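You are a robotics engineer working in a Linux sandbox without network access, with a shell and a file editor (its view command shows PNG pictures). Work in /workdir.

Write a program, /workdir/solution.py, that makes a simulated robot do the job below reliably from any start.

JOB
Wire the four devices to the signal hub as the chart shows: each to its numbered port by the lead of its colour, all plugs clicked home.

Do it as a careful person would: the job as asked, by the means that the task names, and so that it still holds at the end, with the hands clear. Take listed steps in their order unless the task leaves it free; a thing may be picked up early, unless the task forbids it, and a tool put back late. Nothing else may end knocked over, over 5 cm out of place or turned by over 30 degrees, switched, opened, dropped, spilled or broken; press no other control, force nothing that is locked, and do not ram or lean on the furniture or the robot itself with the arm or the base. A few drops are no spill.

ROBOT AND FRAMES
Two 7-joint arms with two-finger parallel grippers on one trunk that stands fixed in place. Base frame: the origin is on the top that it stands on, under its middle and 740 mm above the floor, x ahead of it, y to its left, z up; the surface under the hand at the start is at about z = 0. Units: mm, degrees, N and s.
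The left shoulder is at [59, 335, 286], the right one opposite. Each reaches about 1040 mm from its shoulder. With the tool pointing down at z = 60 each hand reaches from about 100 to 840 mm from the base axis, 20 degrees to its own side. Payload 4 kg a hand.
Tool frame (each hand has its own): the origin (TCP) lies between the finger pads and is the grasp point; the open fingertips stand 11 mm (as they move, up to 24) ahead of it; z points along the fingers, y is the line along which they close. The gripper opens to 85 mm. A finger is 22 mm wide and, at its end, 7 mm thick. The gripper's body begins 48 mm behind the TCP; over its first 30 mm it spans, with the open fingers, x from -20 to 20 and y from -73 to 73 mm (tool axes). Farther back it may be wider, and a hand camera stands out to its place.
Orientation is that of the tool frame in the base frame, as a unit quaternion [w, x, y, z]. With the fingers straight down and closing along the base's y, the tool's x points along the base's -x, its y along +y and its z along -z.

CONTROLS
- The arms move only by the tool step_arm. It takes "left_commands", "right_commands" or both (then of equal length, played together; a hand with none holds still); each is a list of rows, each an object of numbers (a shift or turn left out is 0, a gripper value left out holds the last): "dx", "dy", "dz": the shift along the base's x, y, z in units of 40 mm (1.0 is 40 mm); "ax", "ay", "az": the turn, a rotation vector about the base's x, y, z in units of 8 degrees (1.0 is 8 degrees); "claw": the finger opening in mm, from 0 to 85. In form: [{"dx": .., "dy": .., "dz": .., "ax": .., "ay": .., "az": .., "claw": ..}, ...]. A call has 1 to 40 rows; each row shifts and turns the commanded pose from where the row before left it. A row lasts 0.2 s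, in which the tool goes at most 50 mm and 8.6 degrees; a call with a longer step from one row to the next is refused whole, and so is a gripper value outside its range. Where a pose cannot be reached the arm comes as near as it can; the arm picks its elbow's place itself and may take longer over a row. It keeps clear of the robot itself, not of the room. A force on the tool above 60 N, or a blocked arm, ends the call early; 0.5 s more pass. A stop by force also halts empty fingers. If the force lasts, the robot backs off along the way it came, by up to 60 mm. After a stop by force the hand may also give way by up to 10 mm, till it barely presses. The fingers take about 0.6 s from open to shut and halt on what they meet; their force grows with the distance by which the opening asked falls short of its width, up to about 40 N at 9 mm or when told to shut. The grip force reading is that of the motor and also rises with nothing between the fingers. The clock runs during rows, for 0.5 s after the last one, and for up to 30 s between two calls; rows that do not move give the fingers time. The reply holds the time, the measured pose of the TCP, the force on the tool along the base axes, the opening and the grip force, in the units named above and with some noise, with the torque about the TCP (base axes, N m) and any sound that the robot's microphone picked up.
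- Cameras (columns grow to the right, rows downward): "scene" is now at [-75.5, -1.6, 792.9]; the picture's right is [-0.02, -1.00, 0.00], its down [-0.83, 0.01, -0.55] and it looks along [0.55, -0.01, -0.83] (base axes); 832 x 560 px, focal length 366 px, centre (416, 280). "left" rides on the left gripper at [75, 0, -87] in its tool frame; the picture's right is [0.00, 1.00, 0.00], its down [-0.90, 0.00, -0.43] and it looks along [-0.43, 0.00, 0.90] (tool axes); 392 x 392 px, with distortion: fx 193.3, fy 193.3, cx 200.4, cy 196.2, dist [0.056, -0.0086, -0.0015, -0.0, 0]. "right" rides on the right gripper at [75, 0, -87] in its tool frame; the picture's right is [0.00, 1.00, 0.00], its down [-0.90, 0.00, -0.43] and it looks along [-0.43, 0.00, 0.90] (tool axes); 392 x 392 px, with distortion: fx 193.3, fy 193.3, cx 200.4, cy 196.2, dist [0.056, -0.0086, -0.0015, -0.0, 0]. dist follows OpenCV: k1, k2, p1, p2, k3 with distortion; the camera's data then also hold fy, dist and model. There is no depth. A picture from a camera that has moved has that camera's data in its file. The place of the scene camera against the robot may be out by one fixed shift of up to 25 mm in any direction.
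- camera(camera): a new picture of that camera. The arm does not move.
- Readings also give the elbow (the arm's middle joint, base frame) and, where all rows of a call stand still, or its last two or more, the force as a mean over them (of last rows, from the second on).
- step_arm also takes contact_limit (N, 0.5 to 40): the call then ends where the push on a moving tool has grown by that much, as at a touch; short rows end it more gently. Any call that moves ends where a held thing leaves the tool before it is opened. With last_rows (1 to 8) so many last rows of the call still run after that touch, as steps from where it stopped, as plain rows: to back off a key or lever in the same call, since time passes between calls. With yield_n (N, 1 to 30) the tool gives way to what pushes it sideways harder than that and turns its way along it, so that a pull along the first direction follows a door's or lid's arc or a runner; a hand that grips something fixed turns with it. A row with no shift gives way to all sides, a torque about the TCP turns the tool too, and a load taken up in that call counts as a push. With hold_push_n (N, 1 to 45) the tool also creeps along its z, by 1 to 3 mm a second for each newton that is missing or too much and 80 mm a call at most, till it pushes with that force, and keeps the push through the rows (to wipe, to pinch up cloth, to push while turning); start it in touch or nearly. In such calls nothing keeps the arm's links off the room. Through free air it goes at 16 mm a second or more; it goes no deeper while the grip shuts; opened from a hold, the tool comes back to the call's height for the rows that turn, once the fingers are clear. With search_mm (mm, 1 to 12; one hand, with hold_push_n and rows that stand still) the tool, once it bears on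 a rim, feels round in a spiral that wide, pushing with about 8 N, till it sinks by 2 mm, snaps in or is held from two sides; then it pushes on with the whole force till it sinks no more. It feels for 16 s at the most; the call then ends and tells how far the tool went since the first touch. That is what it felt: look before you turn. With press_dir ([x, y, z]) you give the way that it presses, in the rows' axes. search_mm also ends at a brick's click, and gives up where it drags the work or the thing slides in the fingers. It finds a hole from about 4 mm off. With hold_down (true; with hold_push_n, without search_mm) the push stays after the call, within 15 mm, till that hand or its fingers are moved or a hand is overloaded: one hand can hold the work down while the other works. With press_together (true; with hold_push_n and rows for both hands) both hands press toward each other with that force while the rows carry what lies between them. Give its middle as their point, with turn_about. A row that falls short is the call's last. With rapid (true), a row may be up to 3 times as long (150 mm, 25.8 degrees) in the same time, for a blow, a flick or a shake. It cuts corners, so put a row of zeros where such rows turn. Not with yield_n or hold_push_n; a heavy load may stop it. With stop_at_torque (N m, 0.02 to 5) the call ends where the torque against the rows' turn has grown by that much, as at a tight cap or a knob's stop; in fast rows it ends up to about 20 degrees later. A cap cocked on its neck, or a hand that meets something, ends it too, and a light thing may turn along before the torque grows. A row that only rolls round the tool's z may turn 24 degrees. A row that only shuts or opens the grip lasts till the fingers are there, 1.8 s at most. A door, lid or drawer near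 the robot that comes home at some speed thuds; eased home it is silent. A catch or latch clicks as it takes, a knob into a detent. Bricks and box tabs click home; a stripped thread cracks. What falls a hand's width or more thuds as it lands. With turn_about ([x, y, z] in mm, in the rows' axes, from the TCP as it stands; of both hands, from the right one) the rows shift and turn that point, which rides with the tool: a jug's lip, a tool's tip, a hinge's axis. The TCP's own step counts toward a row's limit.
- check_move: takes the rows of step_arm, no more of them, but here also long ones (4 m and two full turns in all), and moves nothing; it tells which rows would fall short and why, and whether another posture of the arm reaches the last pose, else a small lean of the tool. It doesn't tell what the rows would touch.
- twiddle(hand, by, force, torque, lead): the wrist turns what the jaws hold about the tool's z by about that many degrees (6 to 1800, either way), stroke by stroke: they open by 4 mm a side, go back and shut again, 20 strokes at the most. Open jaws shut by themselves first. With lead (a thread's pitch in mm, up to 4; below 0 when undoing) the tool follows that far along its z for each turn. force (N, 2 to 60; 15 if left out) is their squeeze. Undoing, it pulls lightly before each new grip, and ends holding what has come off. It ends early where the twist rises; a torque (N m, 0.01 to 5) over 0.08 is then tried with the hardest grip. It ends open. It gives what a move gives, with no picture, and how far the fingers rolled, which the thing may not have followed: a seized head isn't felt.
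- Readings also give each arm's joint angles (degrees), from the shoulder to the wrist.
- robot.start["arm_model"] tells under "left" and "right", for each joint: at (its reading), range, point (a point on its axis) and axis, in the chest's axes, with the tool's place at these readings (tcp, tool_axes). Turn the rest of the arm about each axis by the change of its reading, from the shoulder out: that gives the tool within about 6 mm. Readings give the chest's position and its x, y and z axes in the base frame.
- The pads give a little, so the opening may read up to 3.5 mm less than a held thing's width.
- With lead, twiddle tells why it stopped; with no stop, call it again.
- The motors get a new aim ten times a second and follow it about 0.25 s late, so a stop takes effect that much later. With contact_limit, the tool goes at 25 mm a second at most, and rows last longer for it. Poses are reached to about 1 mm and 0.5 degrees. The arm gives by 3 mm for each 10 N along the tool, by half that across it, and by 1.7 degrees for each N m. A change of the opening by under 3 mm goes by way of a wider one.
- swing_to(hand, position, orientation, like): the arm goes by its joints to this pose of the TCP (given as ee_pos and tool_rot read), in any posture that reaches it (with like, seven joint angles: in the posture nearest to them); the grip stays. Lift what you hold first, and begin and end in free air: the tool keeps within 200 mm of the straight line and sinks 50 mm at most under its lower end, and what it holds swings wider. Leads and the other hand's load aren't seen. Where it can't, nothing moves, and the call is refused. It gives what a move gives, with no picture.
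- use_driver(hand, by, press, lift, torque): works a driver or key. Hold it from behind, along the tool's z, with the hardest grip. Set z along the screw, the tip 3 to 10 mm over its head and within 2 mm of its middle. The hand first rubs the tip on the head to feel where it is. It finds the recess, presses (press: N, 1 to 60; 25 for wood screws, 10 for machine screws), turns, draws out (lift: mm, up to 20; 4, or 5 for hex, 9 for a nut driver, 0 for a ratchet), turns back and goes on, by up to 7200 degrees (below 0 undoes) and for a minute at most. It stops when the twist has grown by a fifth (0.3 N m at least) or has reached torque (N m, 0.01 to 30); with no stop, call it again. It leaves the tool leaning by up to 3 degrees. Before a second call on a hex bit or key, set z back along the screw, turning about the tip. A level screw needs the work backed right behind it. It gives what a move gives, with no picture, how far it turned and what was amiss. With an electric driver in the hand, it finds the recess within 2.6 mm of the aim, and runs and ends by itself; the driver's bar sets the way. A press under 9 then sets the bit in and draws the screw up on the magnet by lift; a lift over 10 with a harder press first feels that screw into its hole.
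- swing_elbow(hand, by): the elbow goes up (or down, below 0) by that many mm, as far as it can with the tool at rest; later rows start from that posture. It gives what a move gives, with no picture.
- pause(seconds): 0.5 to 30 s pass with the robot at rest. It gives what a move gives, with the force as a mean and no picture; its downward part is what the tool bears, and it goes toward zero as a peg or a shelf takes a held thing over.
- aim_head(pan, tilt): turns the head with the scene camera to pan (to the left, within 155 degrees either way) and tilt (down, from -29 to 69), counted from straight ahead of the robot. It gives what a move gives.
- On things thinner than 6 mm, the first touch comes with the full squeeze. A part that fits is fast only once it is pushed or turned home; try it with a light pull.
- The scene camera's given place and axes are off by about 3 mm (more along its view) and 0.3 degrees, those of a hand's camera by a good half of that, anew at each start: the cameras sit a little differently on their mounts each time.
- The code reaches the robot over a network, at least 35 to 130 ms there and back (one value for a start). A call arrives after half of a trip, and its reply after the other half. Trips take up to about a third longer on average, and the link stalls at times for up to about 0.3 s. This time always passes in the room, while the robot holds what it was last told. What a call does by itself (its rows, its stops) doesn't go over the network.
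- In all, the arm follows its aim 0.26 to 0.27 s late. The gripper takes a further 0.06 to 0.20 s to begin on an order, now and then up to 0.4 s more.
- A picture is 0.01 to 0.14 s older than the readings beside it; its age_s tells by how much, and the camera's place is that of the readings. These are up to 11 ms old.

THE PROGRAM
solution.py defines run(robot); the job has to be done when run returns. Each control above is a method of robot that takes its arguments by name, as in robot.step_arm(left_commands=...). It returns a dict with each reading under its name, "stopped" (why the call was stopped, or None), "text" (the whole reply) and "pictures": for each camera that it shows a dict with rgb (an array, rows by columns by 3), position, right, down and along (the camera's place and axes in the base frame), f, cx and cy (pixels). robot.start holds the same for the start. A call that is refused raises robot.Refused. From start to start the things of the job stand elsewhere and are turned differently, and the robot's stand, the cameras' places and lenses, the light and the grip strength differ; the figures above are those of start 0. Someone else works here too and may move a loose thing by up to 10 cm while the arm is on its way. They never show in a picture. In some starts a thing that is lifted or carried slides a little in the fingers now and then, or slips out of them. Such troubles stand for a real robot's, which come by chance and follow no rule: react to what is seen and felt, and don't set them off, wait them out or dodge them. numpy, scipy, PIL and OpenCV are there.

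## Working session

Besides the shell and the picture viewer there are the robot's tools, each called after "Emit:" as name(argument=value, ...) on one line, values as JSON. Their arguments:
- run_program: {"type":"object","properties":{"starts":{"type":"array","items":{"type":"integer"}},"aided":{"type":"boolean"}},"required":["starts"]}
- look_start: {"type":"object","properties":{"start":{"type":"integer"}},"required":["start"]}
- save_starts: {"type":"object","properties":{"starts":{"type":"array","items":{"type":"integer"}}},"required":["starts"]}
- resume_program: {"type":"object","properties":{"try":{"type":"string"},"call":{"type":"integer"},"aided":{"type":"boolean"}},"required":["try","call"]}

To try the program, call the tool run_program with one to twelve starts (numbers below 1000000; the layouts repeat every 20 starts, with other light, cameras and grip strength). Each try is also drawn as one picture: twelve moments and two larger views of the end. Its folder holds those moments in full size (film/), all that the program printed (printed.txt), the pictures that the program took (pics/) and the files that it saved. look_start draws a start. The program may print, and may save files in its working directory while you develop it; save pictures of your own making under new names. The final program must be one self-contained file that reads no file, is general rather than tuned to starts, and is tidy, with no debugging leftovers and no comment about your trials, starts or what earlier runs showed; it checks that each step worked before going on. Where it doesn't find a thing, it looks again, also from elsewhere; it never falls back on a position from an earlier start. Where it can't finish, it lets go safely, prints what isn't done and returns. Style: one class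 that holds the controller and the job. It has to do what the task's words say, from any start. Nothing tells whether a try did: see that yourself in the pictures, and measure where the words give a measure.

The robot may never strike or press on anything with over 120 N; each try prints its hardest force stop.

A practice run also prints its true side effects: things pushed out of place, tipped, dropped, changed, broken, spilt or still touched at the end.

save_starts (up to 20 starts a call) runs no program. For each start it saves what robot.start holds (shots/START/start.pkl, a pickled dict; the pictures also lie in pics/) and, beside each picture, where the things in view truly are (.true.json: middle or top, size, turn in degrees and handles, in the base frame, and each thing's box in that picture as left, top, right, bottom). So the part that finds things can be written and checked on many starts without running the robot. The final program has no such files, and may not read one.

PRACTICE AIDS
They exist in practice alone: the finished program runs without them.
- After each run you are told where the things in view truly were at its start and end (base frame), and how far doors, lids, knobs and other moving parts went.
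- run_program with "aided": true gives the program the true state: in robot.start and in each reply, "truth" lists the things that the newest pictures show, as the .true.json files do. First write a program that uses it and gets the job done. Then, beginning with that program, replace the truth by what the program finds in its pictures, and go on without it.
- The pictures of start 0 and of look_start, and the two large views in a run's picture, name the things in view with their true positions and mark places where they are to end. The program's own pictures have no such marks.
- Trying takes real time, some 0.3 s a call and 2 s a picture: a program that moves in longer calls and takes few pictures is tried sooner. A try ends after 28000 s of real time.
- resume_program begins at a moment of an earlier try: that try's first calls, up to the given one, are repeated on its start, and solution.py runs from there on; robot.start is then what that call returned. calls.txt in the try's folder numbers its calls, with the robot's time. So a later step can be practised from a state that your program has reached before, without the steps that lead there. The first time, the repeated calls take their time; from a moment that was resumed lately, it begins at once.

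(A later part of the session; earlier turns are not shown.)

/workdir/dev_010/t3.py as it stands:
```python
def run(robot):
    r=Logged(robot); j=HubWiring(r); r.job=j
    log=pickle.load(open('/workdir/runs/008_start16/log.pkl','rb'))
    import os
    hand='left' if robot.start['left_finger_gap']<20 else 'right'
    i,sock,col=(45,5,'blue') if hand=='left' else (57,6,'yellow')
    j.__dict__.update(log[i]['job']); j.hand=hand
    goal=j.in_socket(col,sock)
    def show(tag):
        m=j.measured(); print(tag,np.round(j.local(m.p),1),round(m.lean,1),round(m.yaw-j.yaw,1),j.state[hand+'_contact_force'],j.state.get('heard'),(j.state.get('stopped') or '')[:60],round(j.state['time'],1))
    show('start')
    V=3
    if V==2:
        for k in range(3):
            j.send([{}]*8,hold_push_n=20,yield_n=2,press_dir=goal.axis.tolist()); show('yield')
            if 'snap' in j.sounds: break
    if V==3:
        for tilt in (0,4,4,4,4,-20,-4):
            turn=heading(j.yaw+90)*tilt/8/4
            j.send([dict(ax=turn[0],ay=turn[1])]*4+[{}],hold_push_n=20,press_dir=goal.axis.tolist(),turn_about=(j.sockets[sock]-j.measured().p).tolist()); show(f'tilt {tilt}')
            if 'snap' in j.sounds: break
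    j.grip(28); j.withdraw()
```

```bash
cd /workdir; cat dev/p3_chart.py dev/p4_plugs.py
```

```text
    # ------------------------------------------------------------------ reading the chart

    def lettering(self, pics, socket, z, width):
        """The print on a fixture's front, z above a socket: bright on black, cut to its size."""
        pic = self.squarest(pics, socket)
        grid = plane_grid(socket + z * UP, heading(self.yaw + 90), -UP, width, 19, 0.4)
        grey = sample(pic, pic["rgb"].astype(np.float32), grid).mean(2)
        ink = grey - np.median(np.vstack([grey[:4], grey[-4:]]))
        ink *= np.sign(ink.mean())
        rows, columns = np.nonzero(ink > 0.45 * np.percentile(ink, 99))
        (top, bottom), (left, right) = np.percentile([rows, columns], [0.5, 99.5], axis=1).T.astype(int)
        return ink[max(top - 3, 0):bottom + 4, max(left - 5, 0):right + 6]

    @staticmethod
    def likeness(patch, lettering):
        """How well some part of a patch, a third as high as it, matches the lettering."""
        best = 0.0
        for share, stretch in itertools.product(np.geomspace(0.3, 0.8, 14), (0.86, 0.93, 1.0, 1.07, 1.15)):
            scale = share * len(patch) / len(lettering)
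            template = cv2.resize(lettering, None, fx=scale * stretch, fy=scale, interpolation=cv2.INTER_AREA)
            if template.shape[1] <= patch.shape[1]:
                best = max(best, float(cv2.matchTemplate(patch, template, cv2.TM_CCOEFF_NORMED).max()))
        return best

    def pair_up(self, patches, letterings):
        """For each patch the number of the lettering that it shows, or None if that isn't plain."""
        scores = np.array([[self.likeness(patch, lettering) for lettering in letterings] for patch in patches])
        dbg(np.round(scores * 100))
        orders = sorted(itertools.permutations(range(4)), key=lambda order: -scores[range(4), order].sum())
        best, next_best = scores[range(4), orders[0]], scores[range(4), orders[1]]
        plain = (np.sort(best)[:2] > (0.45, 0.65)).all() and best.sum() - next_best.sum() > 0.12
        return orders[0] if plain else None

    def chart_lines(self, pic, middle):
        """The chart about u = middle seen squarely, a pixel to the mm, and the two ends of each coloured line."""
        slope = np.cos(np.radians(30)) * UP - np.sin(np.radians(30)) * heading(self.yaw)
        grid = plane_grid(self.bench(-200, middle, 120), heading(self.yaw + 90), -slope, 800, 300, 1.0)
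        rgb = sample(pic, pic["rgb"].astype(np.float32), grid) + 1.0
        paper = np.percentile(rgb[60:240, 280:520].reshape(-1, 3), 70, axis=0).astype(np.float32)
        hue, saturation, value = cv2.split(cv2.cvtColor(rgb / paper, cv2.COLOR_RGB2HSV))
        ends = {}
        for colour, own in HUES.items():
            mask = (abs(wrap(hue - own)) < 28) & (saturation > 0.2) & (value > 0.25)
            labels, count = ndimage.label(cv2.morphologyEx(mask.astype(np.uint8), cv2.MORPH_CLOSE, disc(4)))
            parts = [np.argwhere(labels == k)[:, ::-1] for k in range(1, count + 1)]
            lines = [part for part in parts if 150 < np.ptp(part[:, 0]) < 300 and len(part) < 14 * np.ptp(part[:, 0])
                     and np.median(saturation[part[:, 1], part[:, 0]]) > 0.25]
            if len(lines) == 1:
                xs = np.array([lines[0][:, 0].min(), lines[0][:, 0].max()])
                ends[colour] = np.column_stack([xs, np.polyval(np.polyfit(*lines[0].T, 1), xs)])
        return rgb.mean(2), ends

    def decipher(self, grey, ends, names, numbers):
        """The wiring that the chart's lines show; empty if that isn't plain."""
        along = np.mean([right - left for left, right in ends.values()], 0)

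        def patch(middle, width):
            points = plane_grid(middle, along, along[::-1] * [-1, 1], width, 0.21, 0.004).astype(np.float32)
            return cv2.remap(grey, points[..., 0], points[..., 1], cv2.INTER_LINEAR)
        devices = self.pair_up([-patch(left - 0.29 * along, 0.66) for left, _ in ends.values()], names)
        ports = self.pair_up([patch(right + 0.13 * along, 0.22) for _, right in ends.values()], numbers)
        if devices is None or ports is None:
            return {}
        return {colour: (4 + device, port) for colour, device, port in zip(ends, devices, ports)}

    def read_chart(self, pics):
        """Follow each line of the chart to a name and a number, and match these with the fixtures' own."""
        numbers = [self.lettering(pics, socket, 25, 26) for socket in self.sockets[:4]]
        names = [self.lettering(pics, socket, -27, 2 * half - 5)
                 for socket, (_, half) in zip(self.sockets[4:], self.widths[1:])]
        middle = -20.0
        for aside, distance in ((0, 340), (0, 310), (-110, 340), (110, 340), (0, 370), (0, 280)):
            u = middle + aside
            pic = self.look_from([self.view_pose(self.bench(-200, u, 120), self.yaw + turn, lean, distance, 13)
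                                  for turn in (0, 15, -15) for lean in (30, 20)])
            grey, ends = self.chart_lines(pic, u) if pic else (None, {})
            if ends:
                middle = u + np.mean(list(ends.values()), (0, 1))[0] - grey.shape[1] / 2 - 30
            if len(ends) == len(HUES):
                self.wiring = self.decipher(grey, ends, names, numbers)
            if self.wiring:
                return
        raise Unfinished("the chart could not be read")

    # ------------------------------------------------------------------ finding plugs

    def analyse(self, pic, close_up=False):
        """The picture with how much each pixel has each lead's colour, and with the pixels that count.

        The fixtures, two of which have a lead's colour, don't count, except behind a plug in the hand.
        """
        rgb = pic["rgb"].astype(np.float32) + 1.0
        patch = plane_grid(self.bench(130, 0, 0), heading(self.yaw + 90), heading(self.yaw), 900, 240, 6.0)
        table = sample(pic, rgb, patch).reshape(-1, 3)
        table = table[(table.min(1) > 50) & (table.min(1) > 0.6 * table.max(1))]
        white = np.median(table, 0) if len(table) > 30 else np.array([162.0, 150.0, 132.0])
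        balanced = rgb / white.astype(np.float32)
        hue, saturation, value = cv2.split(cv2.cvtColor(balanced, cv2.COLOR_RGB2HSV))
        pale, dark = (0.3, 0.04) if close_up else (0.15, 0.14)
        strength = np.clip((saturation - pale) / 0.33, 0, 1) * np.clip((value - dark) / (0.6 * dark), 0, 1)
        colours = {name: strength * np.clip((30 - abs(wrap(hue - own))) / 8, 0, 1) for name, own in HUES.items()}
        hidden = np.zeros(hue.shape, np.uint8)
        for u, half in [] if close_up else self.widths:
            corners = project(pic, np.array([self.bench(n, u + side * (half + 1), z) for n in (0.5, -30, -70)
                                             for side in (-1, 0, 1) for z in (0, 40, 84)]))
            corners = corners[~np.isnan(corners[:, 0])]
            if len(corners) > 2:
                cv2.fillConvexPoly(hidden, cv2.convexHull(np.round(corners).astype(np.int32)), 1)
        return dict(pic, balanced=balanced, colours=colours,
                    open=((hidden == 0) & (value > 1.15 * dark)).astype(np.float32))

    @staticmethod
    def without(pics, plugs):
        """The pictures with the pixels of these plugs left out of account."""
        def masked(pic):
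            hidden = np.zeros(pic["open"].shape, np.uint8)
            for corners in (outline(pic, plug, piece) for plug in plugs for piece in (BODY, BOOT)):
                if corners is not None:
                    cv2.fillConvexPoly(hidden, np.round(corners).astype(np.int32), 1)
            return dict(pic, open=pic["open"] * (1 - hidden))
        return [masked(pic) for pic in pics]

    @staticmethod
    def fit_plug(pics, plug, moves, spreads):
        """Shift and turn a plug till its outline fits the pictures.

        moves gives the plug for a vector of numbers, and spreads the size that each is likely to have.
        """
        views = []
        for pic in pics:
            centre = project(pic, plug.p)
            scale = pic["f"] / max((plug.p - pic["position"]) @ pic["along"], 40.0)
            if not (0 < centre[0] < 392 and 0 < centre[1] < 392):
                continue
            low, high = np.clip([centre - 35 * scale, centre + 35 * scale], 0, 391).astype(int)
            pixels = np.mgrid[low[0]:high[0] + 1, low[1]:high[1] + 1].reshape(2, -1).T
            near = np.min([outline_distance(pic, plug, piece, pixels) for piece in (BODY, BOOT, COLLAR)], 0)
            pixels = pixels[near < 5 * scale + 1.5]
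            at = (pixels[:, 1], pixels[:, 0])
            others = np.max([image[at] for name, image in pic["colours"].items() if name != plug.colour], 0)
            if pic["open"][at].mean() > 0.45:
                views.append((pic, pixels, pic["colours"][plug.colour][at],
                              pic["open"][at] * (1 - 0.8 * others), scale))
        if not views:
            return plug._replace(match=0.0)

        def drawn(pic, pixels, trial, bleed):
            def cover(*pieces):
                distance = np.min([outline_distance(pic, trial, piece, pixels) for piece in pieces], 0)
                return np.clip(0.5 + (bleed - distance) / 1.8, 0, 1)
            if (pic["position"] - trial.p) @ trial.axis > BODY[1][0]:
                return np.minimum(cover(BODY, BOOT, STUB), np.clip(1 + bleed / 0.9 - cover(COLLAR), 0, 1))
            return cover(BODY, BOOT, STUB)

        def misfit(values):
            trial = moves(values[:-1])
            return np.concatenate([(drawn(pic, pixels, trial, values[-1]) - seen) * weight * 2.5 / max(scale, 1.0)
                                   for pic, pixels, seen, weight, scale in views] + [values / spreads])

        def slopes(values):
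            here = misfit(values)
            return np.column_stack([(misfit(values + 0.15 * one) - here) / 0.15 for one in np.eye(len(values))])

        spreads = np.append(spreads, 2.0)   # the last number is how far the colour bleeds past the outline
        values = least_squares(misfit, np.zeros(len(spreads)), slopes, x_scale=spreads, max_nfev=12, xtol=3e-3).x
        plug = moves(values[:-1])
        shared = either = 0.0
        for pic, pixels, seen, weight, _ in views:
            model = drawn(pic, pixels, plug, np.clip(values[-1], -0.7, 1.0))
            shared += (np.minimum(model, seen) * weight).sum()
            either += (np.maximum(model, seen) * weight).sum() + 0.3 * (model * (1 - weight)).sum()
        return plug._replace(match=shared / max(either, 1.0))

    def fit_level(self, pics, plug):
        """Fit a plug's place and heading; its height and pitch stay."""
        def moves(v):
            return plug._replace(p=plug.p + [v[0], v[1], 0],
                                 axis=pointing(bearing(plug.axis) + v[2], pitch_of(plug.axis)))
        return self.fit_plug(pics, plug, moves, [8.0, 8.0, 25.0])

    def fit_resting(self, pics, plug):
        """Fit a plug whose nose is on the table, while the cable may hold its tail up."""
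        def moves(v):
            dip = np.radians(v[3] - pitch_of(plug.axis))
            z = max(place * np.sin(dip) + radius * np.cos(dip) for place, radius in (COLLAR[1], NOSE[1]))
            return plug._replace(p=np.append(plug.p[:2] + v[:2], z),
                                 axis=pointing(bearing(plug.axis) + v[2], -np.degrees(dip)))
        return self.fit_plug(pics, plug, moves, [8.0, 8.0, 25.0, 15.0])

    def fit_free(self, pics, plug):
        def moves(v):
            return plug._replace(p=plug.p + v[:3],
                                 axis=pointing(bearing(plug.axis) + v[3], pitch_of(plug.axis) + v[4]))
        return self.fit_plug(pics, plug, moves, [8.0, 8.0, 4.0, 25.0, 8.0])

    @staticmethod
    def front_edge(pic, plug):
        """How far ahead of its place in plug the picture shows the body's front edge; None if it shows no body."""
        side = unit(np.cross(pic["position"] - plug.p, plug.axis))
        strip = plane_grid(plug.p + 7.2 * np.cross(plug.axis, side), side, -plug.axis, 16, 48, 0.25)

        def profile(image):
            without_gloss = cv2.morphologyEx(sample(pic, image, strip), cv2.MORPH_CLOSE, np.ones((1, 33)))
            return without_gloss[:, 22:43].mean(1) > 0.5
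        own = profile(pic["colours"][plug.colour])
        labels, count = ndimage.label(profile(np.max(list(pic["colours"].values()), 0)))
        for k in range(1, count + 1):
            run = np.flatnonzero((labels == k) & own)
            if len(run) > 55:
                chroma = np.ptp(sample(pic, pic["balanced"], strip)[:, 22:43].mean(1), axis=1)
                rise = ndimage.gaussian_filter1d(chroma, 3, order=1)
                first = max(run[0] - 14, 0)
                return 24 - (first + rise[first:run[0] + 7].argmax()) / 4 - BODY[1][0]
        return None

    @staticmethod
    def colour_share(pics, colour, points, least=1):
        """How much the pictures, counted as at least so many, show a colour at a grid of points."""
        sights = np.array([sample(pic, pic["open"], points) > 0.5 for pic in pics])
        values = np.array([sample(pic, pic["colours"][colour], points) for pic in pics])
        return (values * sights).sum(0) / np.maximum(sights.sum(0), least)

    def guess_plugs(self, pics, colour, middle, reach):
        """Ways in which a plug may lie flat within reach of middle, the likeliest first."""
        # Along the axis the body, the boot and the cable have the colour; beside and ahead there is none.
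        probes = np.array([(-9, 0, 1), (9, 0, 1), (-9, 5, 0.5), (-9, -5, 0.5), (9, 5, 0.5), (9, -5, 0.5),
                           (-16, 0, 1), (-20, 0, 1), (-25, 0, 0.7), (19, 0, -1), (25, 0, -1),
                           (0, 13, -0.4), (0, -13, -0.4), (-20, 9, -0.4), (-20, -9, -0.4)])
        places = plane_grid(middle, heading(0), heading(90), 2 * reach + 1, 2 * reach + 1, 2.0).reshape(-1, 3)
        guesses = []
        for yaw in range(0, 360, 10):
            points = places[:, None] + probes[:, :1] * heading(yaw) + probes[:, 1:2] * heading(yaw + 90)
            scores = self.colour_share(pics, colour, points) @ probes[:, 2]
            guesses += [Plug(colour, places[k], heading(yaw), scores[k] / 7) for k in np.argsort(-scores)[:40]]
        return sorted(guesses, key=lambda guess: -guess.match)

    def thick_spots(self, pic, colour):
        """Places on the table where a picture shows more of a colour than a cable's width."""
        grid = plane_grid(self.bench(150, 0, PLUG_RADIUS), heading(self.yaw + 90), heading(self.yaw), 1100, 440, 1.0)
        mask = (sample(pic, pic["colours"][colour] * pic["open"], grid) > 0.5).astype(np.uint8)
        mask = cv2.morphologyEx(cv2.morphologyEx(mask, cv2.MORPH_CLOSE, disc(1)), cv2.MORPH_OPEN, disc(5))
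        labels, count = ndimage.label(mask)
        parts = [grid[labels == k] for k in range(1, count + 1)]
        spots = [part.mean(0) for part in parts if 90 < len(part) < 1600]
        return [spot for spot in spots if (abs(project(pic, spot) - 196) < 188).all()]

    def fit_lie(self, pics, plug):
        """The plainest lie of a plug that the pictures bear out: flat, with its tail up, or off the table."""
        low = self.fit_resting(pics, self.fit_resting(pics, plug))
        if pitch_of(low.axis) > -4:
            low = self.fit_level(pics, Plug(low.colour, np.append(low.p[:2], PLUG_RADIUS), heading(bearing(low.axis))))
        free = self.fit_free(pics, plug) if low.match < 0.85 else low
        return free if free.match > low.match + 0.05 and free.p[2] > PLUG_RADIUS else low

    def fit_loose(self, pics, pic, colour, spot):
        """The plug that pic shows at spot; the other pictures tell how far along that sight line it is."""
        first, *rest = self.guess_plugs([pic], colour, spot, 4)
        rivals = [guess for guess in rest if guess.axis @ first.axis < 0.45 and guess.match > first.match - 0.22]
        seen = max((self.fit_level([pic], guess) for guess in [first] + rivals[:1]), key=lambda plug: plug.match)
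        flat = self.fit_level(pics, seen)
        if flat.match > 0.85 or seen.match < 0.5:
            return flat
        line = seen.p - pic["position"]
        points = seen.p + np.arange(0, 70, 2.0)[:, None, None] * line / line[2]
        body = points + np.arange(-9, 10, 3.0)[:, None] * seen.axis
        agreement = sum(sample(view, view["colours"][colour] * view["open"], body).mean(1) for view in pics)
        best = np.argmax(ndimage.uniform_filter1d(agreement, 7) - 0.004 * np.arange(len(points)))
        return max(flat, self.fit_lie(pics, seen._replace(p=points[best, 0])), key=lambda plug: plug.match)

    def fit_twins(self, pics, plug):
        """The best fit of two plugs that lie close together about where plug seems to be."""
        guesses = self.guess_plugs(pics, plug.colour, np.append(plug.p[:2], PLUG_RADIUS), 36)
        a = guesses[0]
        b = next((guess for guess in guesses if np.linalg.norm(guess.p - a.p) > 14), a)
        for _ in range(4):
            a, b = b, self.fit_level(self.without(pics, [b]), a)
        return sorted([a, b], key=lambda twin: -twin.match)

    def loose_plugs(self, pics):
        """The plugs that the pictures show lying loose."""
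        plugs = []
        for colour in self.wiring:
            seated = [plug for plug in self.seated_plugs() if plug.colour == colour]
            found = []
            for pic in pics if len(seated) < 2 else []:
                for spot in self.thick_spots(pic, colour):
                    known = seated + [plug for plug in found if plug.match > 0.8]
                    if all(outline_distance(pic, plug, BODY, project(pic, [spot]))[0] > 2 for plug in known):
                        found.append(self.fit_loose(pics, pic, colour, spot))
            kept = []
            for plug in sorted(found, key=lambda plug: -plug.match):
                if plug.match > 0.5 and all(np.linalg.norm(plug.p - other.p) > 13 for other in kept + seated):
                    kept.append(plug)
            if kept and not seated and (len(kept) == 1 or kept[1].match < 0.75):
                twins = self.fit_twins(pics, kept[0])
                dbg('  twins', [(np.round(self.local(t.p)), round(t.match, 2)) for t in kept + twins])
                if twins[1].match > 0.6 and np.linalg.norm(twins[0].p - twins[1].p) > 13:
                    kept = twins
            plugs += kept[:2 - len(seated)]
        return plugs

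    def look_over_table(self, attempt):
        """Three pictures of the table from above; each attempt takes them from other places."""
        n, spread, turn = ((120, 150, 0), (70, 220, 20), (170, 90, -20))[attempt % 3]
        side = 1 if self.hand and self.local(self.measured().p)[1] > 0 else -1
        pics = [self.look_from([self.view_pose(self.bench(n, u, 0), self.yaw + turn + more, lean + less, distance, 10)
                                for more in (0, 25, -25, 45, -45) for less in (0, -10, 10)])
                for u, lean, distance in ((side * spread, 3, 290), (0, 17, 330), (-side * spread, 3, 290))]
        return [self.analyse(pic) for pic in pics if pic is not None]

    def check_sockets(self, attempt):
        """Look at all sockets from above and note which hold their plug. Returns the plugs that stand out."""
        turn = (0, 20, -20)[attempt % 3]
        places = [self.u_of(socket) for socket in range(8)]
        middles = [np.mean([u for u in places if np.sign(round(u / 200)) == side]) for side in (-1, 0, 1)]
        if self.hand and self.local(self.measured().p)[1] > 0:
            middles.reverse()
        pics = [self.look_from([self.view_pose(self.bench(SEATED_N, u, SOCKET_Z), self.yaw + turn + more, 0, 300, 15)
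                                for more in (0, 30, -30)]) for u in middles]
        pics = [self.analyse(pic, close_up=True) for pic in pics if pic is not None]
        proud = []
        for colour, ends in self.wiring.items() if pics else []:
            for socket in ends:
                home = self.in_socket(colour, socket)
                edge = self.front_edge(min(pics, key=lambda pic: np.linalg.norm(pic["position"] - home.p)), home)
                dbg('   socket', socket, colour, edge)
                self.seated.pop(socket, None)
                if edge is not None and (-2.4 if self.presses[socket] else -1.8) < edge < 5:
                    self.seated[socket] = colour
                elif edge is not None and -13 < edge < 0:
                    proud.append((home._replace(p=home.p + edge * home.axis), socket))
        return proud
```

```bash
cd /workdir; cat dev/p5_plan.py
```

```text
    # ------------------------------------------------------------------ planning a pick

    @staticmethod
    def hand_shape(opening):
        """Points on the outside of a hand and its camera, in the tool frame."""
        half = opening / 2
        sections = [(FINGERTIP, 11, half + 7), (12, 11, half + 8), (0, 11, half + 10), (-12, 12, half + 13),
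                    (-19, 14, half + 25), (-26, 14, half + 33), (-40, 14, half + 38), (-55, 20, 61),
                    (-70, 20, 67), (-85, 20, 56)]
        points = [(a * x, b * y, z) for z, x, y in sections for a in (-1, 0, 1) for b in (-1, -0.7, 0.7, 1)]
        points += [(radius * np.cos(a), radius * np.sin(a), z) for a in np.radians(np.arange(0, 360, 30))
                   for z, radius in ((-80, 38), (-110, 39), (-140, 42), (-170, 47), (-210, 47))]
        points += itertools.product((58, 92), (-17, 17), (-78, -115))
        points += itertools.product((45, 75), (-45, 0, 45), (-150, -180))
        return np.array(points, float)

    def clearance(self, poses, opening, plugs=()):
        """How far the hand, in any of the poses, keeps from the fixtures and from these plugs."""
        shape = self.hand_shape(opening)
        points = np.vstack([shape @ tool_axes(pose).T + pose.p for pose in poses])
        local = self.local(points)
        boxes = [((-80, -self.widths[0][1], 0), (0, self.widths[0][1], 90))]
        for u, half in self.widths[1:]:
            boxes += [((-80, u - half, 0), (0, u + half, 138)), ((-55, u - 23, 0), (-8, u + 23, 225))]
        gaps = []
        for low, high in boxes:
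            outside = np.maximum(low - local, local - high)
            gaps.append((np.linalg.norm(np.maximum(outside, 0), axis=1) + np.minimum(outside.max(1), 0)).min())
        for plug in plugs:
            along = np.clip((points - plug.p) @ plug.axis, -12, 26)
            gaps.append(np.linalg.norm(points - plug.p - along[:, None] * plug.axis, axis=1).min() - PLUG_RADIUS)
        return min(gaps)

    def swept_clearance(self, hand, poses, opening):
        return self.clearance(self.route(hand, poses), opening)

    def in_socket(self, colour, socket):
        return Plug(colour, self.sockets[socket] + SEATED_N * heading(self.yaw), -heading(self.yaw))

    def seated_plugs(self):
        return [self.in_socket(colour, socket) for socket, colour in self.seated.items()]

    @staticmethod
    def in_tool(plug, pose):
        axes = tool_axes(pose)
        return plug._replace(p=(plug.p - pose.p) @ axes, axis=plug.axis @ axes)

    @staticmethod
    def in_base(held, pose):
        axes = tool_axes(pose)
        return held._replace(p=pose.p + axes @ held.p, axis=axes @ held.axis)

    @staticmethod
    def grasp_pose(plug, lean=20, roll=0, opening=32, along=0, skew=0):
        """The pose with the plug's axis as deep between the pads as the table allows, and that depth."""
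        pose = Pose(plug.p + along * plug.axis, bearing(-plug.axis) + skew, lean, roll)
        axes = tool_axes(pose)
        corner = 11 * abs(axes[2, 0]) + (opening / 2 + 7) * abs(axes[2, 1])
        depth = min((pose.p[2] - 1.3 - corner) / -axes[2, 2], 9.0)
        return pose._replace(p=pose.p - (FINGERTIP - depth) * axes[:, 2]), depth

    def gripped(self, plug, pose):
        """The plug in the tool's frame, once the closing pads have centred it and turned it into line."""
        yaw = pose.yaw + 180 * (plug.axis @ heading(pose.yaw) < 0)
        held = self.in_tool(plug._replace(axis=pointing(yaw, pitch_of(plug.axis))), pose)
        return held._replace(p=held.p * [1, 0, 1], axis=unit(held.axis * [1, 0, 1]))

    @staticmethod
    def holding_at(held, goal, back=0.0, up=0.0):
        """The pose that has the held plug at goal, or so far back along its axis and up from there."""
        sense = np.sign(held.axis[0])
        pose = Pose(goal.p - back * goal.axis + up * UP, bearing(sense * goal.axis), -sense * pitch_of(held.axis))
        return pose._replace(p=pose.p - tool_axes(pose) @ held.p)

    def carry_way(self, grasp, held, goal, socket):
        """The poses from a grasp to a place in front of the socket or, with none, just above goal.

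        The plug first comes out from under the sockets, and far enough for the hand to turn.
        """
        def at_least(pose, n):
            return pose._replace(p=pose.p + max(n - self.local(pose.p)[0], 0) * heading(self.yaw))
        drawn = self.backed_off(grasp, 19)
        if socket is None:
            return [drawn, self.holding_at(held, goal, 0, 19)]
        over = self.holding_at(held, goal, 36, CARRY_Z - SOCKET_Z)
        lifted = at_least(drawn, 85 + 0.8 * max(abs(wrap(grasp.yaw - self.yaw)) - 90, 0))
        return [drawn, at_least(drawn, 75), self.raised(lifted._replace(roll=0.0), over.p[2]), over,
                self.holding_at(held, goal, 24)]

    @staticmethod
    def cables_in_way(pics, colour, pose, opening):
        """How much of the fingers' way down the lead of this colour may take up, and how much the others."""
        if not pics:
            return 0.0, 0.0
        x, y, z = np.meshgrid(np.arange(-11, 12, 2.0), np.linspace(-1, 1, 23) * (opening / 2 + 7),
                              FINGERTIP - np.arange(0, 64, 2.5), indexing="ij")
        points = (np.stack([x, y, z], -1) @ tool_axes(pose).T + pose.p).reshape(-1, z.shape[2], 3)
        beside = (abs(y) > 13).reshape(points.shape[:2]) & (points[..., 2] < 9)
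        sights = np.array([sample(pic, pic["open"], points) for pic in pics]) > 0.5
        shown = np.array([sample(pic, np.dstack(list(pic["colours"].values())), points) for pic in pics])
        taken = np.where(sights[..., None], shown, 1.0).min(0) * sights.any(0)[..., None]
        own = list(HUES).index(colour)
        return (taken[..., own] * beside).mean(0).max(), np.delete(taken, own, 2).max(2).mean(0).max()

    def grasps(self, plug, for_socket):
        """The ways to grasp a plug as (cost, pose, opening), the plainest first."""
        leans = (20, 14, 27, 34, 40) + (() if for_socket else (5,))
        styles = [(roll, opening, along, 0) for roll in (0, 7, -7, 14, -14) for opening in (32, 25)
                  for along in (0, -5, 6)]
        styles += [(roll, 25 + abs(skew) / 2, 2, skew) for roll in (0, 7, -7) for skew in (15, -15, 30, -30, 45, -45)]
        options = []
        for lean, (roll, opening, along, skew), flip in itertools.product(leans, styles, (0, 180)[:2 - for_socket]):
            pose, depth = self.grasp_pose(plug, lean, roll, opening, along, skew + flip)
            if depth > 0.5 - 3.0 * np.sin(np.radians(lean)):
                options.append((abs(lean - 20) / 10 + abs(roll) / 6 + max(32 - opening, 0) / 14 + abs(along) / 8
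                                + abs(skew) / (8 if for_socket else 15) + flip / 180, pose, opening))
        return sorted(options, key=lambda option: option[0])

    def plan_pick(self, plug, goals, socket, others, pics, hands=HANDS):
        """The best way to take a plug to one of the goals, given as (cost, goal) from the best on; or None.

        Another lead between the fingers would be dragged along: that matters less on a short way.
        """
        others = others + self.seated_plugs()
        best, limit = None, np.inf
        for cost, pose, opening in self.grasps(plug, socket is not None):
            if cost + goals[0][0] >= limit:
                break
            gap = self.clearance([self.backed_off(pose, back) for back in (0, 15, 40, 70)], opening, others)
            cost += max(7 - gap, 0) ** 2 / 10
            if gap < 0 or cost + goals[0][0] >= limit:
                continue
            own, strange = self.cables_in_way(pics, plug.colour, pose, opening)
            cost += 25 * own + (25 if socket is None else 90) * strange
            held = self.gripped(plug, pose)
            for (extra, goal), hand in itertools.product(goals, hands):
                home = self.holding_at(held, goal)
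                total = cost + extra + 0.7 * (hand != self.hand) + 10 * (abs(self.turn_between(hand, pose, home)) > 180)
                if total >= limit or self.clearance([home], 30) < 2:
                    continue
                way = [pose, *self.carry_way(pose, held, goal, socket), home]
                room = self.room(hand, [self.backed_off(pose, 70), *way])
                total += max(14 - room, 0) / 4
                if room > 0 and total < limit and self.swept_clearance(hand, way, 16) > 0:
                    best, limit = Pick(total, hand, pose, opening, plug, goal, socket), total
        return best

    # ------------------------------------------------------------------ choosing what to do next

    def u_of(self, socket):
        return self.local(self.sockets[socket])[1]

    def overhang(self, sockets, point):
        """From 0 to 1: how much a lead that is plugged into these one or two sockets will hang over a point."""
        low, high = min(map(self.u_of, sockets)), max(map(self.u_of, sockets))
        apex = (75 + np.sqrt(max((CABLE_LENGTH - 80) ** 2 - (high - low) ** 2, 0)) / 2, (low + high) / 2)
        corners = np.array([(20, low), (75, low), apex, (75, high), (20, high)])
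        arch = np.vstack([np.linspace(a, b, 20) for a, b in zip(corners, corners[1:])])
        place = self.local(point)[:2]
        near = np.exp(-(np.linalg.norm(arch - place, axis=1).min() / 38) ** 2)
        return max(near, 0.25 * (low < place[1] < high and place[0] < apex[0]))

    def exposure(self, plug):
        """How much the other leads that have one end in will hang over a plug, once they have both."""
        return sum(self.overhang(ends, plug.p) for colour, ends in self.wiring.items()
                   if colour != plug.colour and (ends[0] in self.seated) != (ends[1] in self.seated))

    def choices(self, plug, others):
        """The sockets for a loose plug as (drawback, socket), the one that leaves no loop in the lead first.

        A lead had best go into its device first, and not be strung over plugs that are still to be taken,
        nor across their way to their own devices.
        """
        device, port = self.wiring[plug.colour]
        strangers = [other for other in others if other.colour != plug.colour]
        outbound = [(self.local(other.p)[1], self.u_of(self.wiring[other.colour][0])) for other in strangers
                    if not any(end in self.seated for end in self.wiring[other.colour])]
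        options = []
        for socket, other_end in ((device, port), (port, device)):
            strung = [socket, other_end] if other_end in self.seated else [socket]
            drawback = ((5 + 3 * len(strung)) * sum(self.overhang(strung, other.p) for other in strangers)
                        + 2.5 * sum(min(way) < self.u_of(socket) < max(way) for way in outbound))
            if other_end not in self.seated:
                drawback += 1 + (300 - abs(self.u_of(device))) / 60 + 7 * (socket == port)
            span = self.u_of(other_end) - self.u_of(socket)
            looped = any(side_of(plug, mate) * span > 0 for mate in others if mate.colour == plug.colour)
            if socket not in self.seated:
                options.append((looped, drawback + looped * abs(span) / 16, socket))
        return [option[1:] for option in sorted(options)]

    def better_spots(self, plug, others, pics, trouble):
        """Places nearby from which a plug gets to its socket with much less trouble, as (cost, spot), the best first.

        The lead's other plug may be drawn along its own axis on the way, and is to stay on its side.
        """
        goal = self.in_socket(plug.colour, self.choices(plug, others)[0][1])
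        anchors = [self.sockets[end] for end in self.wiring[plug.colour] if end in self.seated]
        mates = [other for other in others if other.colour == plug.colour]
        spots = []
        for distance, way, turn in itertools.product((35, 60, 95), range(0, 360, 45), (0, 35, -35, 70, -70)):
            spot = Plug(plug.colour, np.append((plug.p + distance * heading(self.yaw + way))[:2], PLUG_RADIUS),
                        heading(bearing(plug.axis) + turn))
            n, u, _ = self.local(spot.p)
            if (not (75 < n < 230 and abs(u) < 330) or any(np.linalg.norm(spot.p - end) > 320 for end in anchors)
                    or any(side_of(mate, plug) != side_of(mate, spot) for mate in mates[:1])):
                continue
            pose, _ = self.grasp_pose(spot)
            home = self.holding_at(self.gripped(spot, pose), goal)
            room = max(min(self.posture(hand, step)[0] for step in (self.raised(pose, 120), home)) for hand in HANDS)
            drawn = [mate._replace(p=mate.p + share * (spot.p - plug.p) @ mate.axis * mate.axis)
                     for mate in mates for share in (0.5, 1.0)]
            gap = self.clearance([pose], 40, others + drawn + self.seated_plugs())
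            cost = max(10 - room, 0) / 2 + max(12 - gap, 0) / 2 + 8 * self.exposure(spot)
            if gap > 0 and cost < trouble - 3:
                cost += 60 * self.cables_in_way(pics, plug.colour, pose, 44)[1]
            if gap > 0 and cost < trouble - 3:
                effort = distance / 60 + abs(turn) / 100 + abs(wrap(pose.yaw - self.yaw)) / 120
                spots.append(((cost + effort) / 2, spot))
        return sorted(spots, key=lambda option: option[0])[:20]

    def plan_drag(self, colour, near, shift, plugs, pics):
        """The best way to take a lead by cable that lies on the table near a point; or None."""
        grid = plane_grid(self.bench(145, 0, CABLE_RADIUS), heading(self.yaw + 90), heading(self.yaw), 840, 250, 1.0)
        ridge = cv2.GaussianBlur(self.colour_share(pics, colour, grid, 2), (0, 0), 1.5)
        plugs = plugs + self.seated_plugs()
        yaws = np.arange(0, 180, 6)
        rays = np.array([np.outer(np.arange(-14, 15, 2), heading(yaw)) for yaw in yaws])
        options = []
        for point in grid[(ridge == cv2.dilate(ridge, disc(4))) & (ridge > 0.4)]:
            support = self.colour_share(pics, colour, point + rays, 2).mean(1)
            if support.max() < 0.5 or any(np.linalg.norm(point - plug.p) < 38 for plug in plugs):
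                continue
            for flip, lean in itertools.product((0, 180), (0, 10)):
                pose = Pose(point, yaws[support.argmax()] + flip, lean)
                pose = self.backed_off(pose, FINGERTIP - CABLE_RADIUS + 11 * np.sin(np.radians(lean)))
                gap = self.clearance([pose, self.backed_off(pose, 40)], 24, plugs)
                cost = (np.linalg.norm(point - near) / 15 + lean / 10 + 3 * (1 - support.max())
                        + 25 * sum(self.cables_in_way(pics, colour, pose, 24)))
                options += [Drag(cost + 0.7 * (hand != self.hand), hand, pose, colour, shift) for hand in HANDS
                            if gap > 3 and self.room(hand, [self.raised(pose, 170), pose]) > 8]
        return min(options, key=lambda option: option.cost, default=None)

    def misses_of(self, plug):
        return sum(miss.colour == plug.colour and np.linalg.norm(miss.p - plug.p) < 20 for miss in self.misses)

    def doubt(self, plug):
        """The drawback of going for a plug that is poorly seen, or that was missed where it lies."""
        return 10 * max(0.8 - plug.match, 0) + 4 * self.misses_of(plug) ** 2

    def ways_aside(self, plug, spots, others, pics):
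        """Ways to get a plug to one of the spots, by itself or by its cable, as (drawback, way or None)."""
        if not spots:
            return []
        again = 3 * self.shifts[plug.colour]
        pick = self.plan_pick(plug, spots, None, others, pics)
        ways = [(3 + again + self.doubt(plug), pick)]
        if not pick or pick.cost + self.doubt(plug) > 4:
            shift = (spots[0][1].p - plug.p) * [1, 1, 0]
            ways.append((7 + again + spots[0][0], self.plan_drag(plug.colour, plug.p - 45 * plug.axis,
                                                                 shift + 20 * unit(shift), others + [plug], pics)))
        return ways

    def remedies(self, plug, others, pics, trouble):
        """Ways to make a plug easier to take: it goes to a better spot, or its mate makes room for that."""
        ways = self.ways_aside(plug, self.better_spots(plug, others, pics, trouble), others, pics)
        mate = next((other for other in others if other.colour == plug.colour), None)
        if mate is None or any(way and way.cost < 4 for _, way in ways):
            return ways
        strangers = [other for other in others if other is not mate]
        spots = self.better_spots(plug, strangers, pics, trouble)
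        wanted = spots and self.plan_pick(plug, spots, None, strangers, [])
        if wanted:
            spots = self.better_spots(mate, strangers + [plug, wanted.goal], pics, 8)
            ways += [(drawback + 1, way) for drawback, way in self.ways_aside(mate, spots, strangers + [plug], pics)]
        return ways

    def next_step(self, plugs, pics):
        """The best thing to do next: a plug into a socket, or a lead to a better place on the table; or None."""
        options = []
        for plug in plugs:
            others = [other for other in plugs if other is not plug]
            choices = self.choices(plug, others)
            picks = [self.plan_pick(plug, [(0, self.in_socket(plug.colour, socket))], socket, others, pics)
                     for _, socket in choices]
            options += [(drawback + self.doubt(plug), pick) for (drawback, _), pick in zip(choices, picks)]
            trouble = 8 * self.exposure(plug) + 7 * self.misses_of(plug)
            mate_first = choices[0][1] < 4 and any(other.colour == plug.colour for other in others)
            if not mate_first:
                trouble += picks[0].cost if picks[0] else 20
            remedies = self.remedies(plug, others, pics, trouble) if trouble > 6 else []
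            dbg('   option', plug.colour, np.round(self.local(plug.p)), [(s, round(float(d), 1), p and round(float(p.cost), 1)) for (d, s), p in zip(choices, picks)], 'trouble', round(trouble, 1), [(round(float(d), 1), p and (type(p).__name__, round(float(p.cost), 1))) for d, p in remedies])
            options += remedies
        ways = [way._replace(cost=way.cost + drawback) for drawback, way in options if way]
        return min((way for way in ways if way.cost < 50), key=lambda way: way.cost, default=None)

    def blind_drag(self, plugs, pics):
        """A way to draw a lead out from the row, where a plug that can't be seen or taken most likely is; or None."""
        for colour in sorted(self.open_colours(), key=self.shifts.__getitem__):
            places = [plug.p for plug in plugs if plug.colour == colour]
            near = places[0] if places else self.bench(0, self.u_of(self.wiring[colour][self.shifts[colour] % 2]), 0)
            drag = self.plan_drag(colour, near, None, plugs, pics)
            if drag:
                n, u, _ = self.local(drag.pose.p)
                aside = 40 * (-1) ** self.shifts[colour] * -np.sign(u)
                return drag._replace(shift=self.bench(np.clip(210 - n, -40, 80), aside, 0) - self.origin)
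        return None
```

```bash
cd /workdir; cat dev/p6_job.py; cat dev/harness.py dev/t2.py dev/t3.py
```

```text
    # ------------------------------------------------------------------ handling a plug

    def holding(self):
        return 13.5 < self.gap() < 18.5

    def nudge(self, shift, limit):
        """Shift the hand till it meets a force of limit. True if it did meet that."""
        now = self.measured()
        self.move(now._replace(p=now.p + shift), stride=4, contact_limit=limit)
        return bool(self.state["stopped"])

    def put_down(self, n=65):
        """Lower whatever the hand holds onto the table, at least n in front of the sockets."""
        if self.squeezing and self.gap() > 0.8:
            now = self.measured()
            if self.local(now.p)[0] < n:
                self.nudge((n + 5 - self.local(now.p)[0]) * heading(self.yaw), 5)
            lowest = (self.hand_shape(self.gap()) @ tool_axes(now).T + now.p)[:, 2].min()
            self.nudge((2.5 - lowest) * UP, 4)

    def withdraw(self):
        """Let go and draw the hand back along its fingers. A cable that hangs on them is given slack."""
        if self.squeezing:
            self.grip(min(max(self.gap() + 10, 28), 85))
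        for _ in range(4):
            now = self.measured()
            if now.p[2] > 150:
                return
            clear = self.backed_off(now, 30 * (now.p[2] < 110))
            if self.move(clear, self.raised(self.backed_off(clear, 30), 170), contact_limit=6):
                return
            self.in_doubt = True
            n, u, _ = self.local(self.origin + self.state[self.hand + "_contact_force"])
            dbg('snag', np.round([n, u, _], 1))
            self.nudge(self.bench(max(75 - self.local(self.measured().p)[0], 0), 40 * np.sign(u), -5) - self.origin, 6)

    def approach(self, hand, pose, opening):
        """Bring the open hand to 70 mm short of a grasp."""
        near = self.backed_off(pose, 70)
        return self.go(hand, self.raised(near, 170), near, claw=opening + 14)

    def grasp(self, pick):
        """Go down around a plug and shut the fingers. Returns the plug in the tool's frame, or None."""
        above = self.backed_off(pick.pose, 28)
        self.move(self.backed_off(pick.pose, 55), above, claw=pick.opening)
        self.settle(above)
        self.move(pick.pose, contact_limit=8)
        dbg('arrival', round(self.off(pick.pose), 1))
        if self.off(pick.pose) > 4:
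            return None
        self.grip(0)
        return self.gripped(pick.plug, self.measured()) if self.holding() else None

    def look_again(self, pick, others, pics):
        """The pick, planned anew with a close picture; None if the plug is no longer there."""
        pic = self.analyse(self.picture())
        *wide, close = self.without(pics + [pic], others)
        plug = self.fit_level([close], self.fit_level([close], pick.plug))
        if plug.match < 0.5 or np.linalg.norm(plug.p - pick.plug.p) > 12:
            dbg('gone', round(plug.match, 2), np.round(plug.p - pick.plug.p, 1))
            return None
        plug = self.fit_level([close], self.fit_lie(wide + [close], plug))
        dbg('refit', round(plug.match, 2), np.round(plug.p - pick.plug.p, 1), round(pitch_of(plug.axis)), vs_truth(plug, self.robot.truth))
        return self.plan_pick(plug, [(0, pick.goal)], pick.socket, others, pics + [pic], [self.hand])

    def check_hold(self, held):
        """The held plug as a picture shows it; None if it is far from where the fingers took it."""
        edge = self.front_edge(self.analyse(self.picture(), close_up=True), self.in_base(held, self.measured()))
        dbg('held', np.round(held.p, 1), round(pitch_of(held.axis), 1), 'edge', edge, 'truth', held_truth(self, held))
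        if edge is None or abs(edge) > min(6 + 2 * self.setbacks[held.colour], 9):
            return None
        return held._replace(p=held.p + 0.7 * edge * held.axis)

    def tip_depth(self, held, goal):
        """How deep the held plug's tip is in the socket that goal sits in."""
        return (self.in_base(held, self.measured()).p - goal.p) @ goal.axis + TIP - SEATED_N

    def push_home(self, goal):
        """Push the held plug, whose tip is in its socket, till it clicks; if it binds, rock it a little."""
        if not self.clicked:
            self.nudge(40 * goal.axis, 20)
        for tilt in (4, 4, 4, -16, -4):
            if self.clicked or not self.holding():
                break
            ax, ay, _ = map(float, heading(self.yaw + 90) * tilt / 8 / 4)
            self.send([{"ax": ax, "ay": ay}] * 4 + [{}], hold_push_n=22, press_dir=goal.axis.tolist(),
                      turn_about=(goal.p + SEATED_N * goal.axis - self.measured().p).tolist())
            dbg('rock', tilt, self.clicked)

    def plug_in(self, held, goal):
        """Put the held plug into the socket before it. True if it went in."""
        self.settle(self.holding_at(held, goal, 18))
        self.clicked = False
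        self.nudge(26 * goal.axis, 6)
        dbg('touch depth', round(self.tip_depth(held, goal), 1))
        if self.holding() and not self.clicked and self.tip_depth(held, goal) < 5:
            self.send([{}] * 5, hold_push_n=20, search_mm=6, press_dir=goal.axis.tolist())
            dbg('search', round(self.tip_depth(held, goal), 1))
        entered = self.clicked or (self.holding() and self.tip_depth(held, goal) > 5)
        if entered:
            self.push_home(goal)
        dbg('end depth', round(self.tip_depth(held, goal), 1), self.clicked)
        self.in_doubt |= not self.clicked
        return entered

    def handle(self, pick, others, pics):
        """Carry out a pick. True if the plug got where it was to go; if not, it is laid on the table."""
        dbg('PICK', pick.plug.colour, np.round(self.local(pick.plug.p)), 'to', pick.socket, np.round(self.local(pick.goal.p)), round(pick.cost, 1), pick.hand, pick.pose.lean, pick.pose.roll, pick.opening)
        pick = self.approach(pick.hand, pick.pose, pick.opening) and self.look_again(pick, others, pics)
        dbg('replan', pick and (round(pick.cost, 1), pick.pose.lean, pick.pose.roll, pick.opening))
        held = pick and self.grasp(pick)
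        if not held:
            return False
        way = self.carry_way(self.measured(), held, pick.goal, pick.socket)
        arrived = self.move(*way, contact_limit=min(7 + 3 * self.setbacks[held.colour], 16)) and self.holding()
        if pick.socket is None:
            self.shifts[held.colour] += 1
            self.put_down()
            return arrived
        held = arrived and self.check_hold(held)
        if held and self.plug_in(held, pick.goal):
            self.seated[pick.socket] = pick.plug.colour
            return True
        self.setbacks[pick.plug.colour] += 1
        self.put_down(100)
        return False

    def press_in(self, plug, socket):
        """Take hold of a plug that stands out of its socket and push it home."""
        self.presses[socket] += 1
        goal = self.in_socket(plug.colour, socket)
        pick = self.plan_pick(plug, [(0, goal)], socket, [], [])
        dbg('PRESS', plug.colour, socket, pick and pick[:4])
        if pick and self.approach(pick.hand, pick.pose, pick.opening):
            self.clicked = False
            if self.grasp(pick):
                self.push_home(goal)
            self.withdraw()

    def drag_lead(self, drag):
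        """Take a lead by its cable, draw it along the table and lay it down."""
        dbg('DRAG', drag.colour, drag.hand, np.round(self.local(drag.pose.p)), drag.pose[1:], np.round(self.local(self.origin + drag.shift)), round(drag.cost, 1))
        self.shifts[drag.colour] += 1
        if not self.approach(drag.hand, drag.pose, 24):
            return
        self.move(self.backed_off(drag.pose, 25), claw=24)
        self.move(self.backed_off(drag.pose, -1), stride=4, contact_limit=3)
        self.grip(0)
        dbg('cable gap', self.gap())
        if 0.8 < self.gap() < 6:
            if not self.nudge(25 * UP, 5):
                self.nudge(drag.shift, 5)
            self.put_down()

    # ------------------------------------------------------------------ the job

    def open_colours(self):
        return [colour for colour, ends in self.wiring.items() if not all(end in self.seated for end in ends)]

    def find_work(self):
        """Look over the table, from elsewhere too if need be. Returns a step or None, the plugs and the pictures."""
        pics = []
        for attempt in range(3):
            pics += self.look_over_table(attempt)
            plugs = self.loose_plugs(pics)
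            for p in plugs: dbg('  plug', p.colour, np.round(self.local(p.p)), round(wrap(bearing(p.axis) - self.yaw)), round(pitch_of(p.axis)), round(p.match, 2), vs_truth(p, self.robot.truths))
            step = self.next_step(plugs, pics)
            if step:
                break
        return step, plugs, pics

    def inspect(self, attempt):
        """Check all sockets by eye, and push home the plugs that stand out. True if that changed anything."""
        before = dict(self.seated)
        proud = [(plug, socket) for plug, socket in self.check_sockets(attempt) if self.presses[socket] < 4]
        for plug, socket in proud:
            self.press_in(plug, socket)
        self.in_doubt = bool(proud)
        return self.in_doubt or self.seated != before

    def wire(self):
        """Work till the pictures show every plug home in its socket."""
        checks = itertools.count()
        for _ in range(45):
            if self.in_doubt or not self.open_colours():
                self.inspect(next(checks))
                if not self.open_colours():
                    return
                continue
            step, plugs, pics = self.find_work()
            if step is None and not self.inspect(next(checks)):
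                step = self.blind_drag(plugs, pics)
            if isinstance(step, Drag):
                self.drag_lead(step)
            elif step and not self.handle(step, [plug for plug in plugs if plug is not step.plug], pics):
                dbg('MISS')
                self.misses.append(step.plug)
            self.withdraw()
        raise Unfinished("the plugs could not all be put in")

    def clear_hands(self):
        """Put down whatever the hand holds, and park it."""
        if self.hand and self.origin is not None:
            self.put_down()
            self.withdraw()
        self.park()

    def run(self):
        try:
            for self.hand in HANDS:
                self.park()
            self.spot_row()
            self.find_hub()
            self.read_chart(self.survey())
            dbg(self.local(np.array(self.sockets)).T, self.widths, self.wiring)
            self.wire()
            print("All four devices are wired as the chart shows.")
        except (Unfinished, self.robot.Refused) as trouble:
            print(f"Not done: {trouble}. Leads not yet wired: {', '.join(self.open_colours() or HUES)}.")
        self.clear_hands()


import pickle, traceback, time
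_dbg=open('dbg.txt','w')
def dbg(*a):
    print(*a,file=_dbg); _dbg.flush()
class Logged:
    def __init__(s, robot):
        s._r = robot; s.log = []; s.start = robot.start; s.Refused = robot.Refused; s.last = robot.start; s.truth = robot.start.get('truth'); s.n = 0; s.job=None; s.truths=[]; s.t0=time.time(); s.c0=time.process_time()
    def __getattr__(s, name):
        f = getattr(s._r, name)
        def call(**kw):
            import sys
            r = f(**kw); s.n += 1
            names=[]; fr=sys._getframe(1)
            while fr and len(names)<4:
                if fr.f_code.co_name in ('run','wire','find_work'): break
                if fr.f_code.co_name not in ('picture','send','call','<listcomp>','move','look_from'): names.append(fr.f_code.co_name)
                fr=fr.f_back
            who = '/'.join(names)
            if 'truth' in r:
                if name=='camera': s.truths=(r['truth'] or [])+(s.truth or [])
                s.truth = r['truth']
            if name == 'camera':
                d = dict(r['pictures'][kw['camera']]); d['cam'] = d['hand'] = kw['camera']; d['tag'] = who; d['truth'] = r.get('truth'); d['call']=s.n
                d['read'] = {k: v for k, v in s.last.items() if k not in ('pictures', 'truth', 'text', 'arm_model')}
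                j=s.job
                if j is not None: d['job']=pickle.loads(pickle.dumps({k:v for k,v in j.__dict__.items() if k in('origin','yaw','mount','sockets','seated','wiring','hand','widths','shifts')}))
                dbg(f'  [pic {len(s.log)}] #{s.n} {who}', r.get('heard') or '')
                s.log.append(d)
            elif name != 'check_move':
                s.last = r
                h = kw.get('hand') or ('left' if 'left_commands' in kw else 'right')
                p=np.array(r[h+'_ee_pos']); j=s.job
                if j is not None and j.origin is not None: p=j.local(p)
                dbg(f"  #{s.n} t{r['time']:.0f} {name[:5]} {h[0]} {who[:36]} p{np.round(p).astype(int).tolist()} q{np.round(r[h+'_joint angles']).astype(int).tolist()} F{r[h+'_contact_force']} g{r[h+'_finger_gap']}", r.get('heard') or '', (r['stopped'] or '')[:110].replace('the force on the tool changed by as much as was asked; the commanded pose now','CONTACT'))
            return r
        return call
    def save(s):
        dbg('real',round(time.time()-s.t0),'cpu',round(time.process_time()-s.c0))
        for d in s.log: d['rgb'] = cv2.imencode('.png', d['rgb'])[1]
        pickle.dump(s.log, open('log.pkl', 'wb'))
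np.set_printoptions(precision=1,suppress=True,linewidth=200)
def vs_truth(pl,T):
    c=[t for t in T or [] if t['name']==pl.colour+' plug']
    if not c: return None
    t=min(c,key=lambda t:np.linalg.norm(pl.p+7.5*pl.axis-t['centre']))
    e=pl.p+7.5*pl.axis-t['centre']; s=np.cross(UP,pl.axis)
    return np.array([e@pl.axis,e@s,e[2],(bearing(pl.axis)-t.get('yaw',0))%180-90,90-t.get('tilt',0)])
def held_truth(j,held):
    return vs_truth(j.in_base(held,j.measured()),j.robot.truth)
def run(robot):
    r=Logged(robot); j=HubWiring(r); r.job=j
    try: j.run(); print(len(j.seated),'seated',len(j.misses),'misses',dict(j.shifts),dict(j.setbacks),dict(j.presses))
    except Exception: dbg(traceback.format_exc()); print(traceback.format_exc()[-400:])
    finally: r.save()
def run(robot):
    r=Logged(robot); j=HubWiring(r); r.job=j
    log=pickle.load(open('/workdir/runs/012_start4507/log.pkl','rb'))
    j.__dict__.update(log[61]['job']); j.squeezing=False
    try:
        j.withdraw(); j.picture(); j.look_over_table(0)
    except Exception: dbg(traceback.format_exc()); print(traceback.format_exc()[-400:])
    finally: r.save()
```

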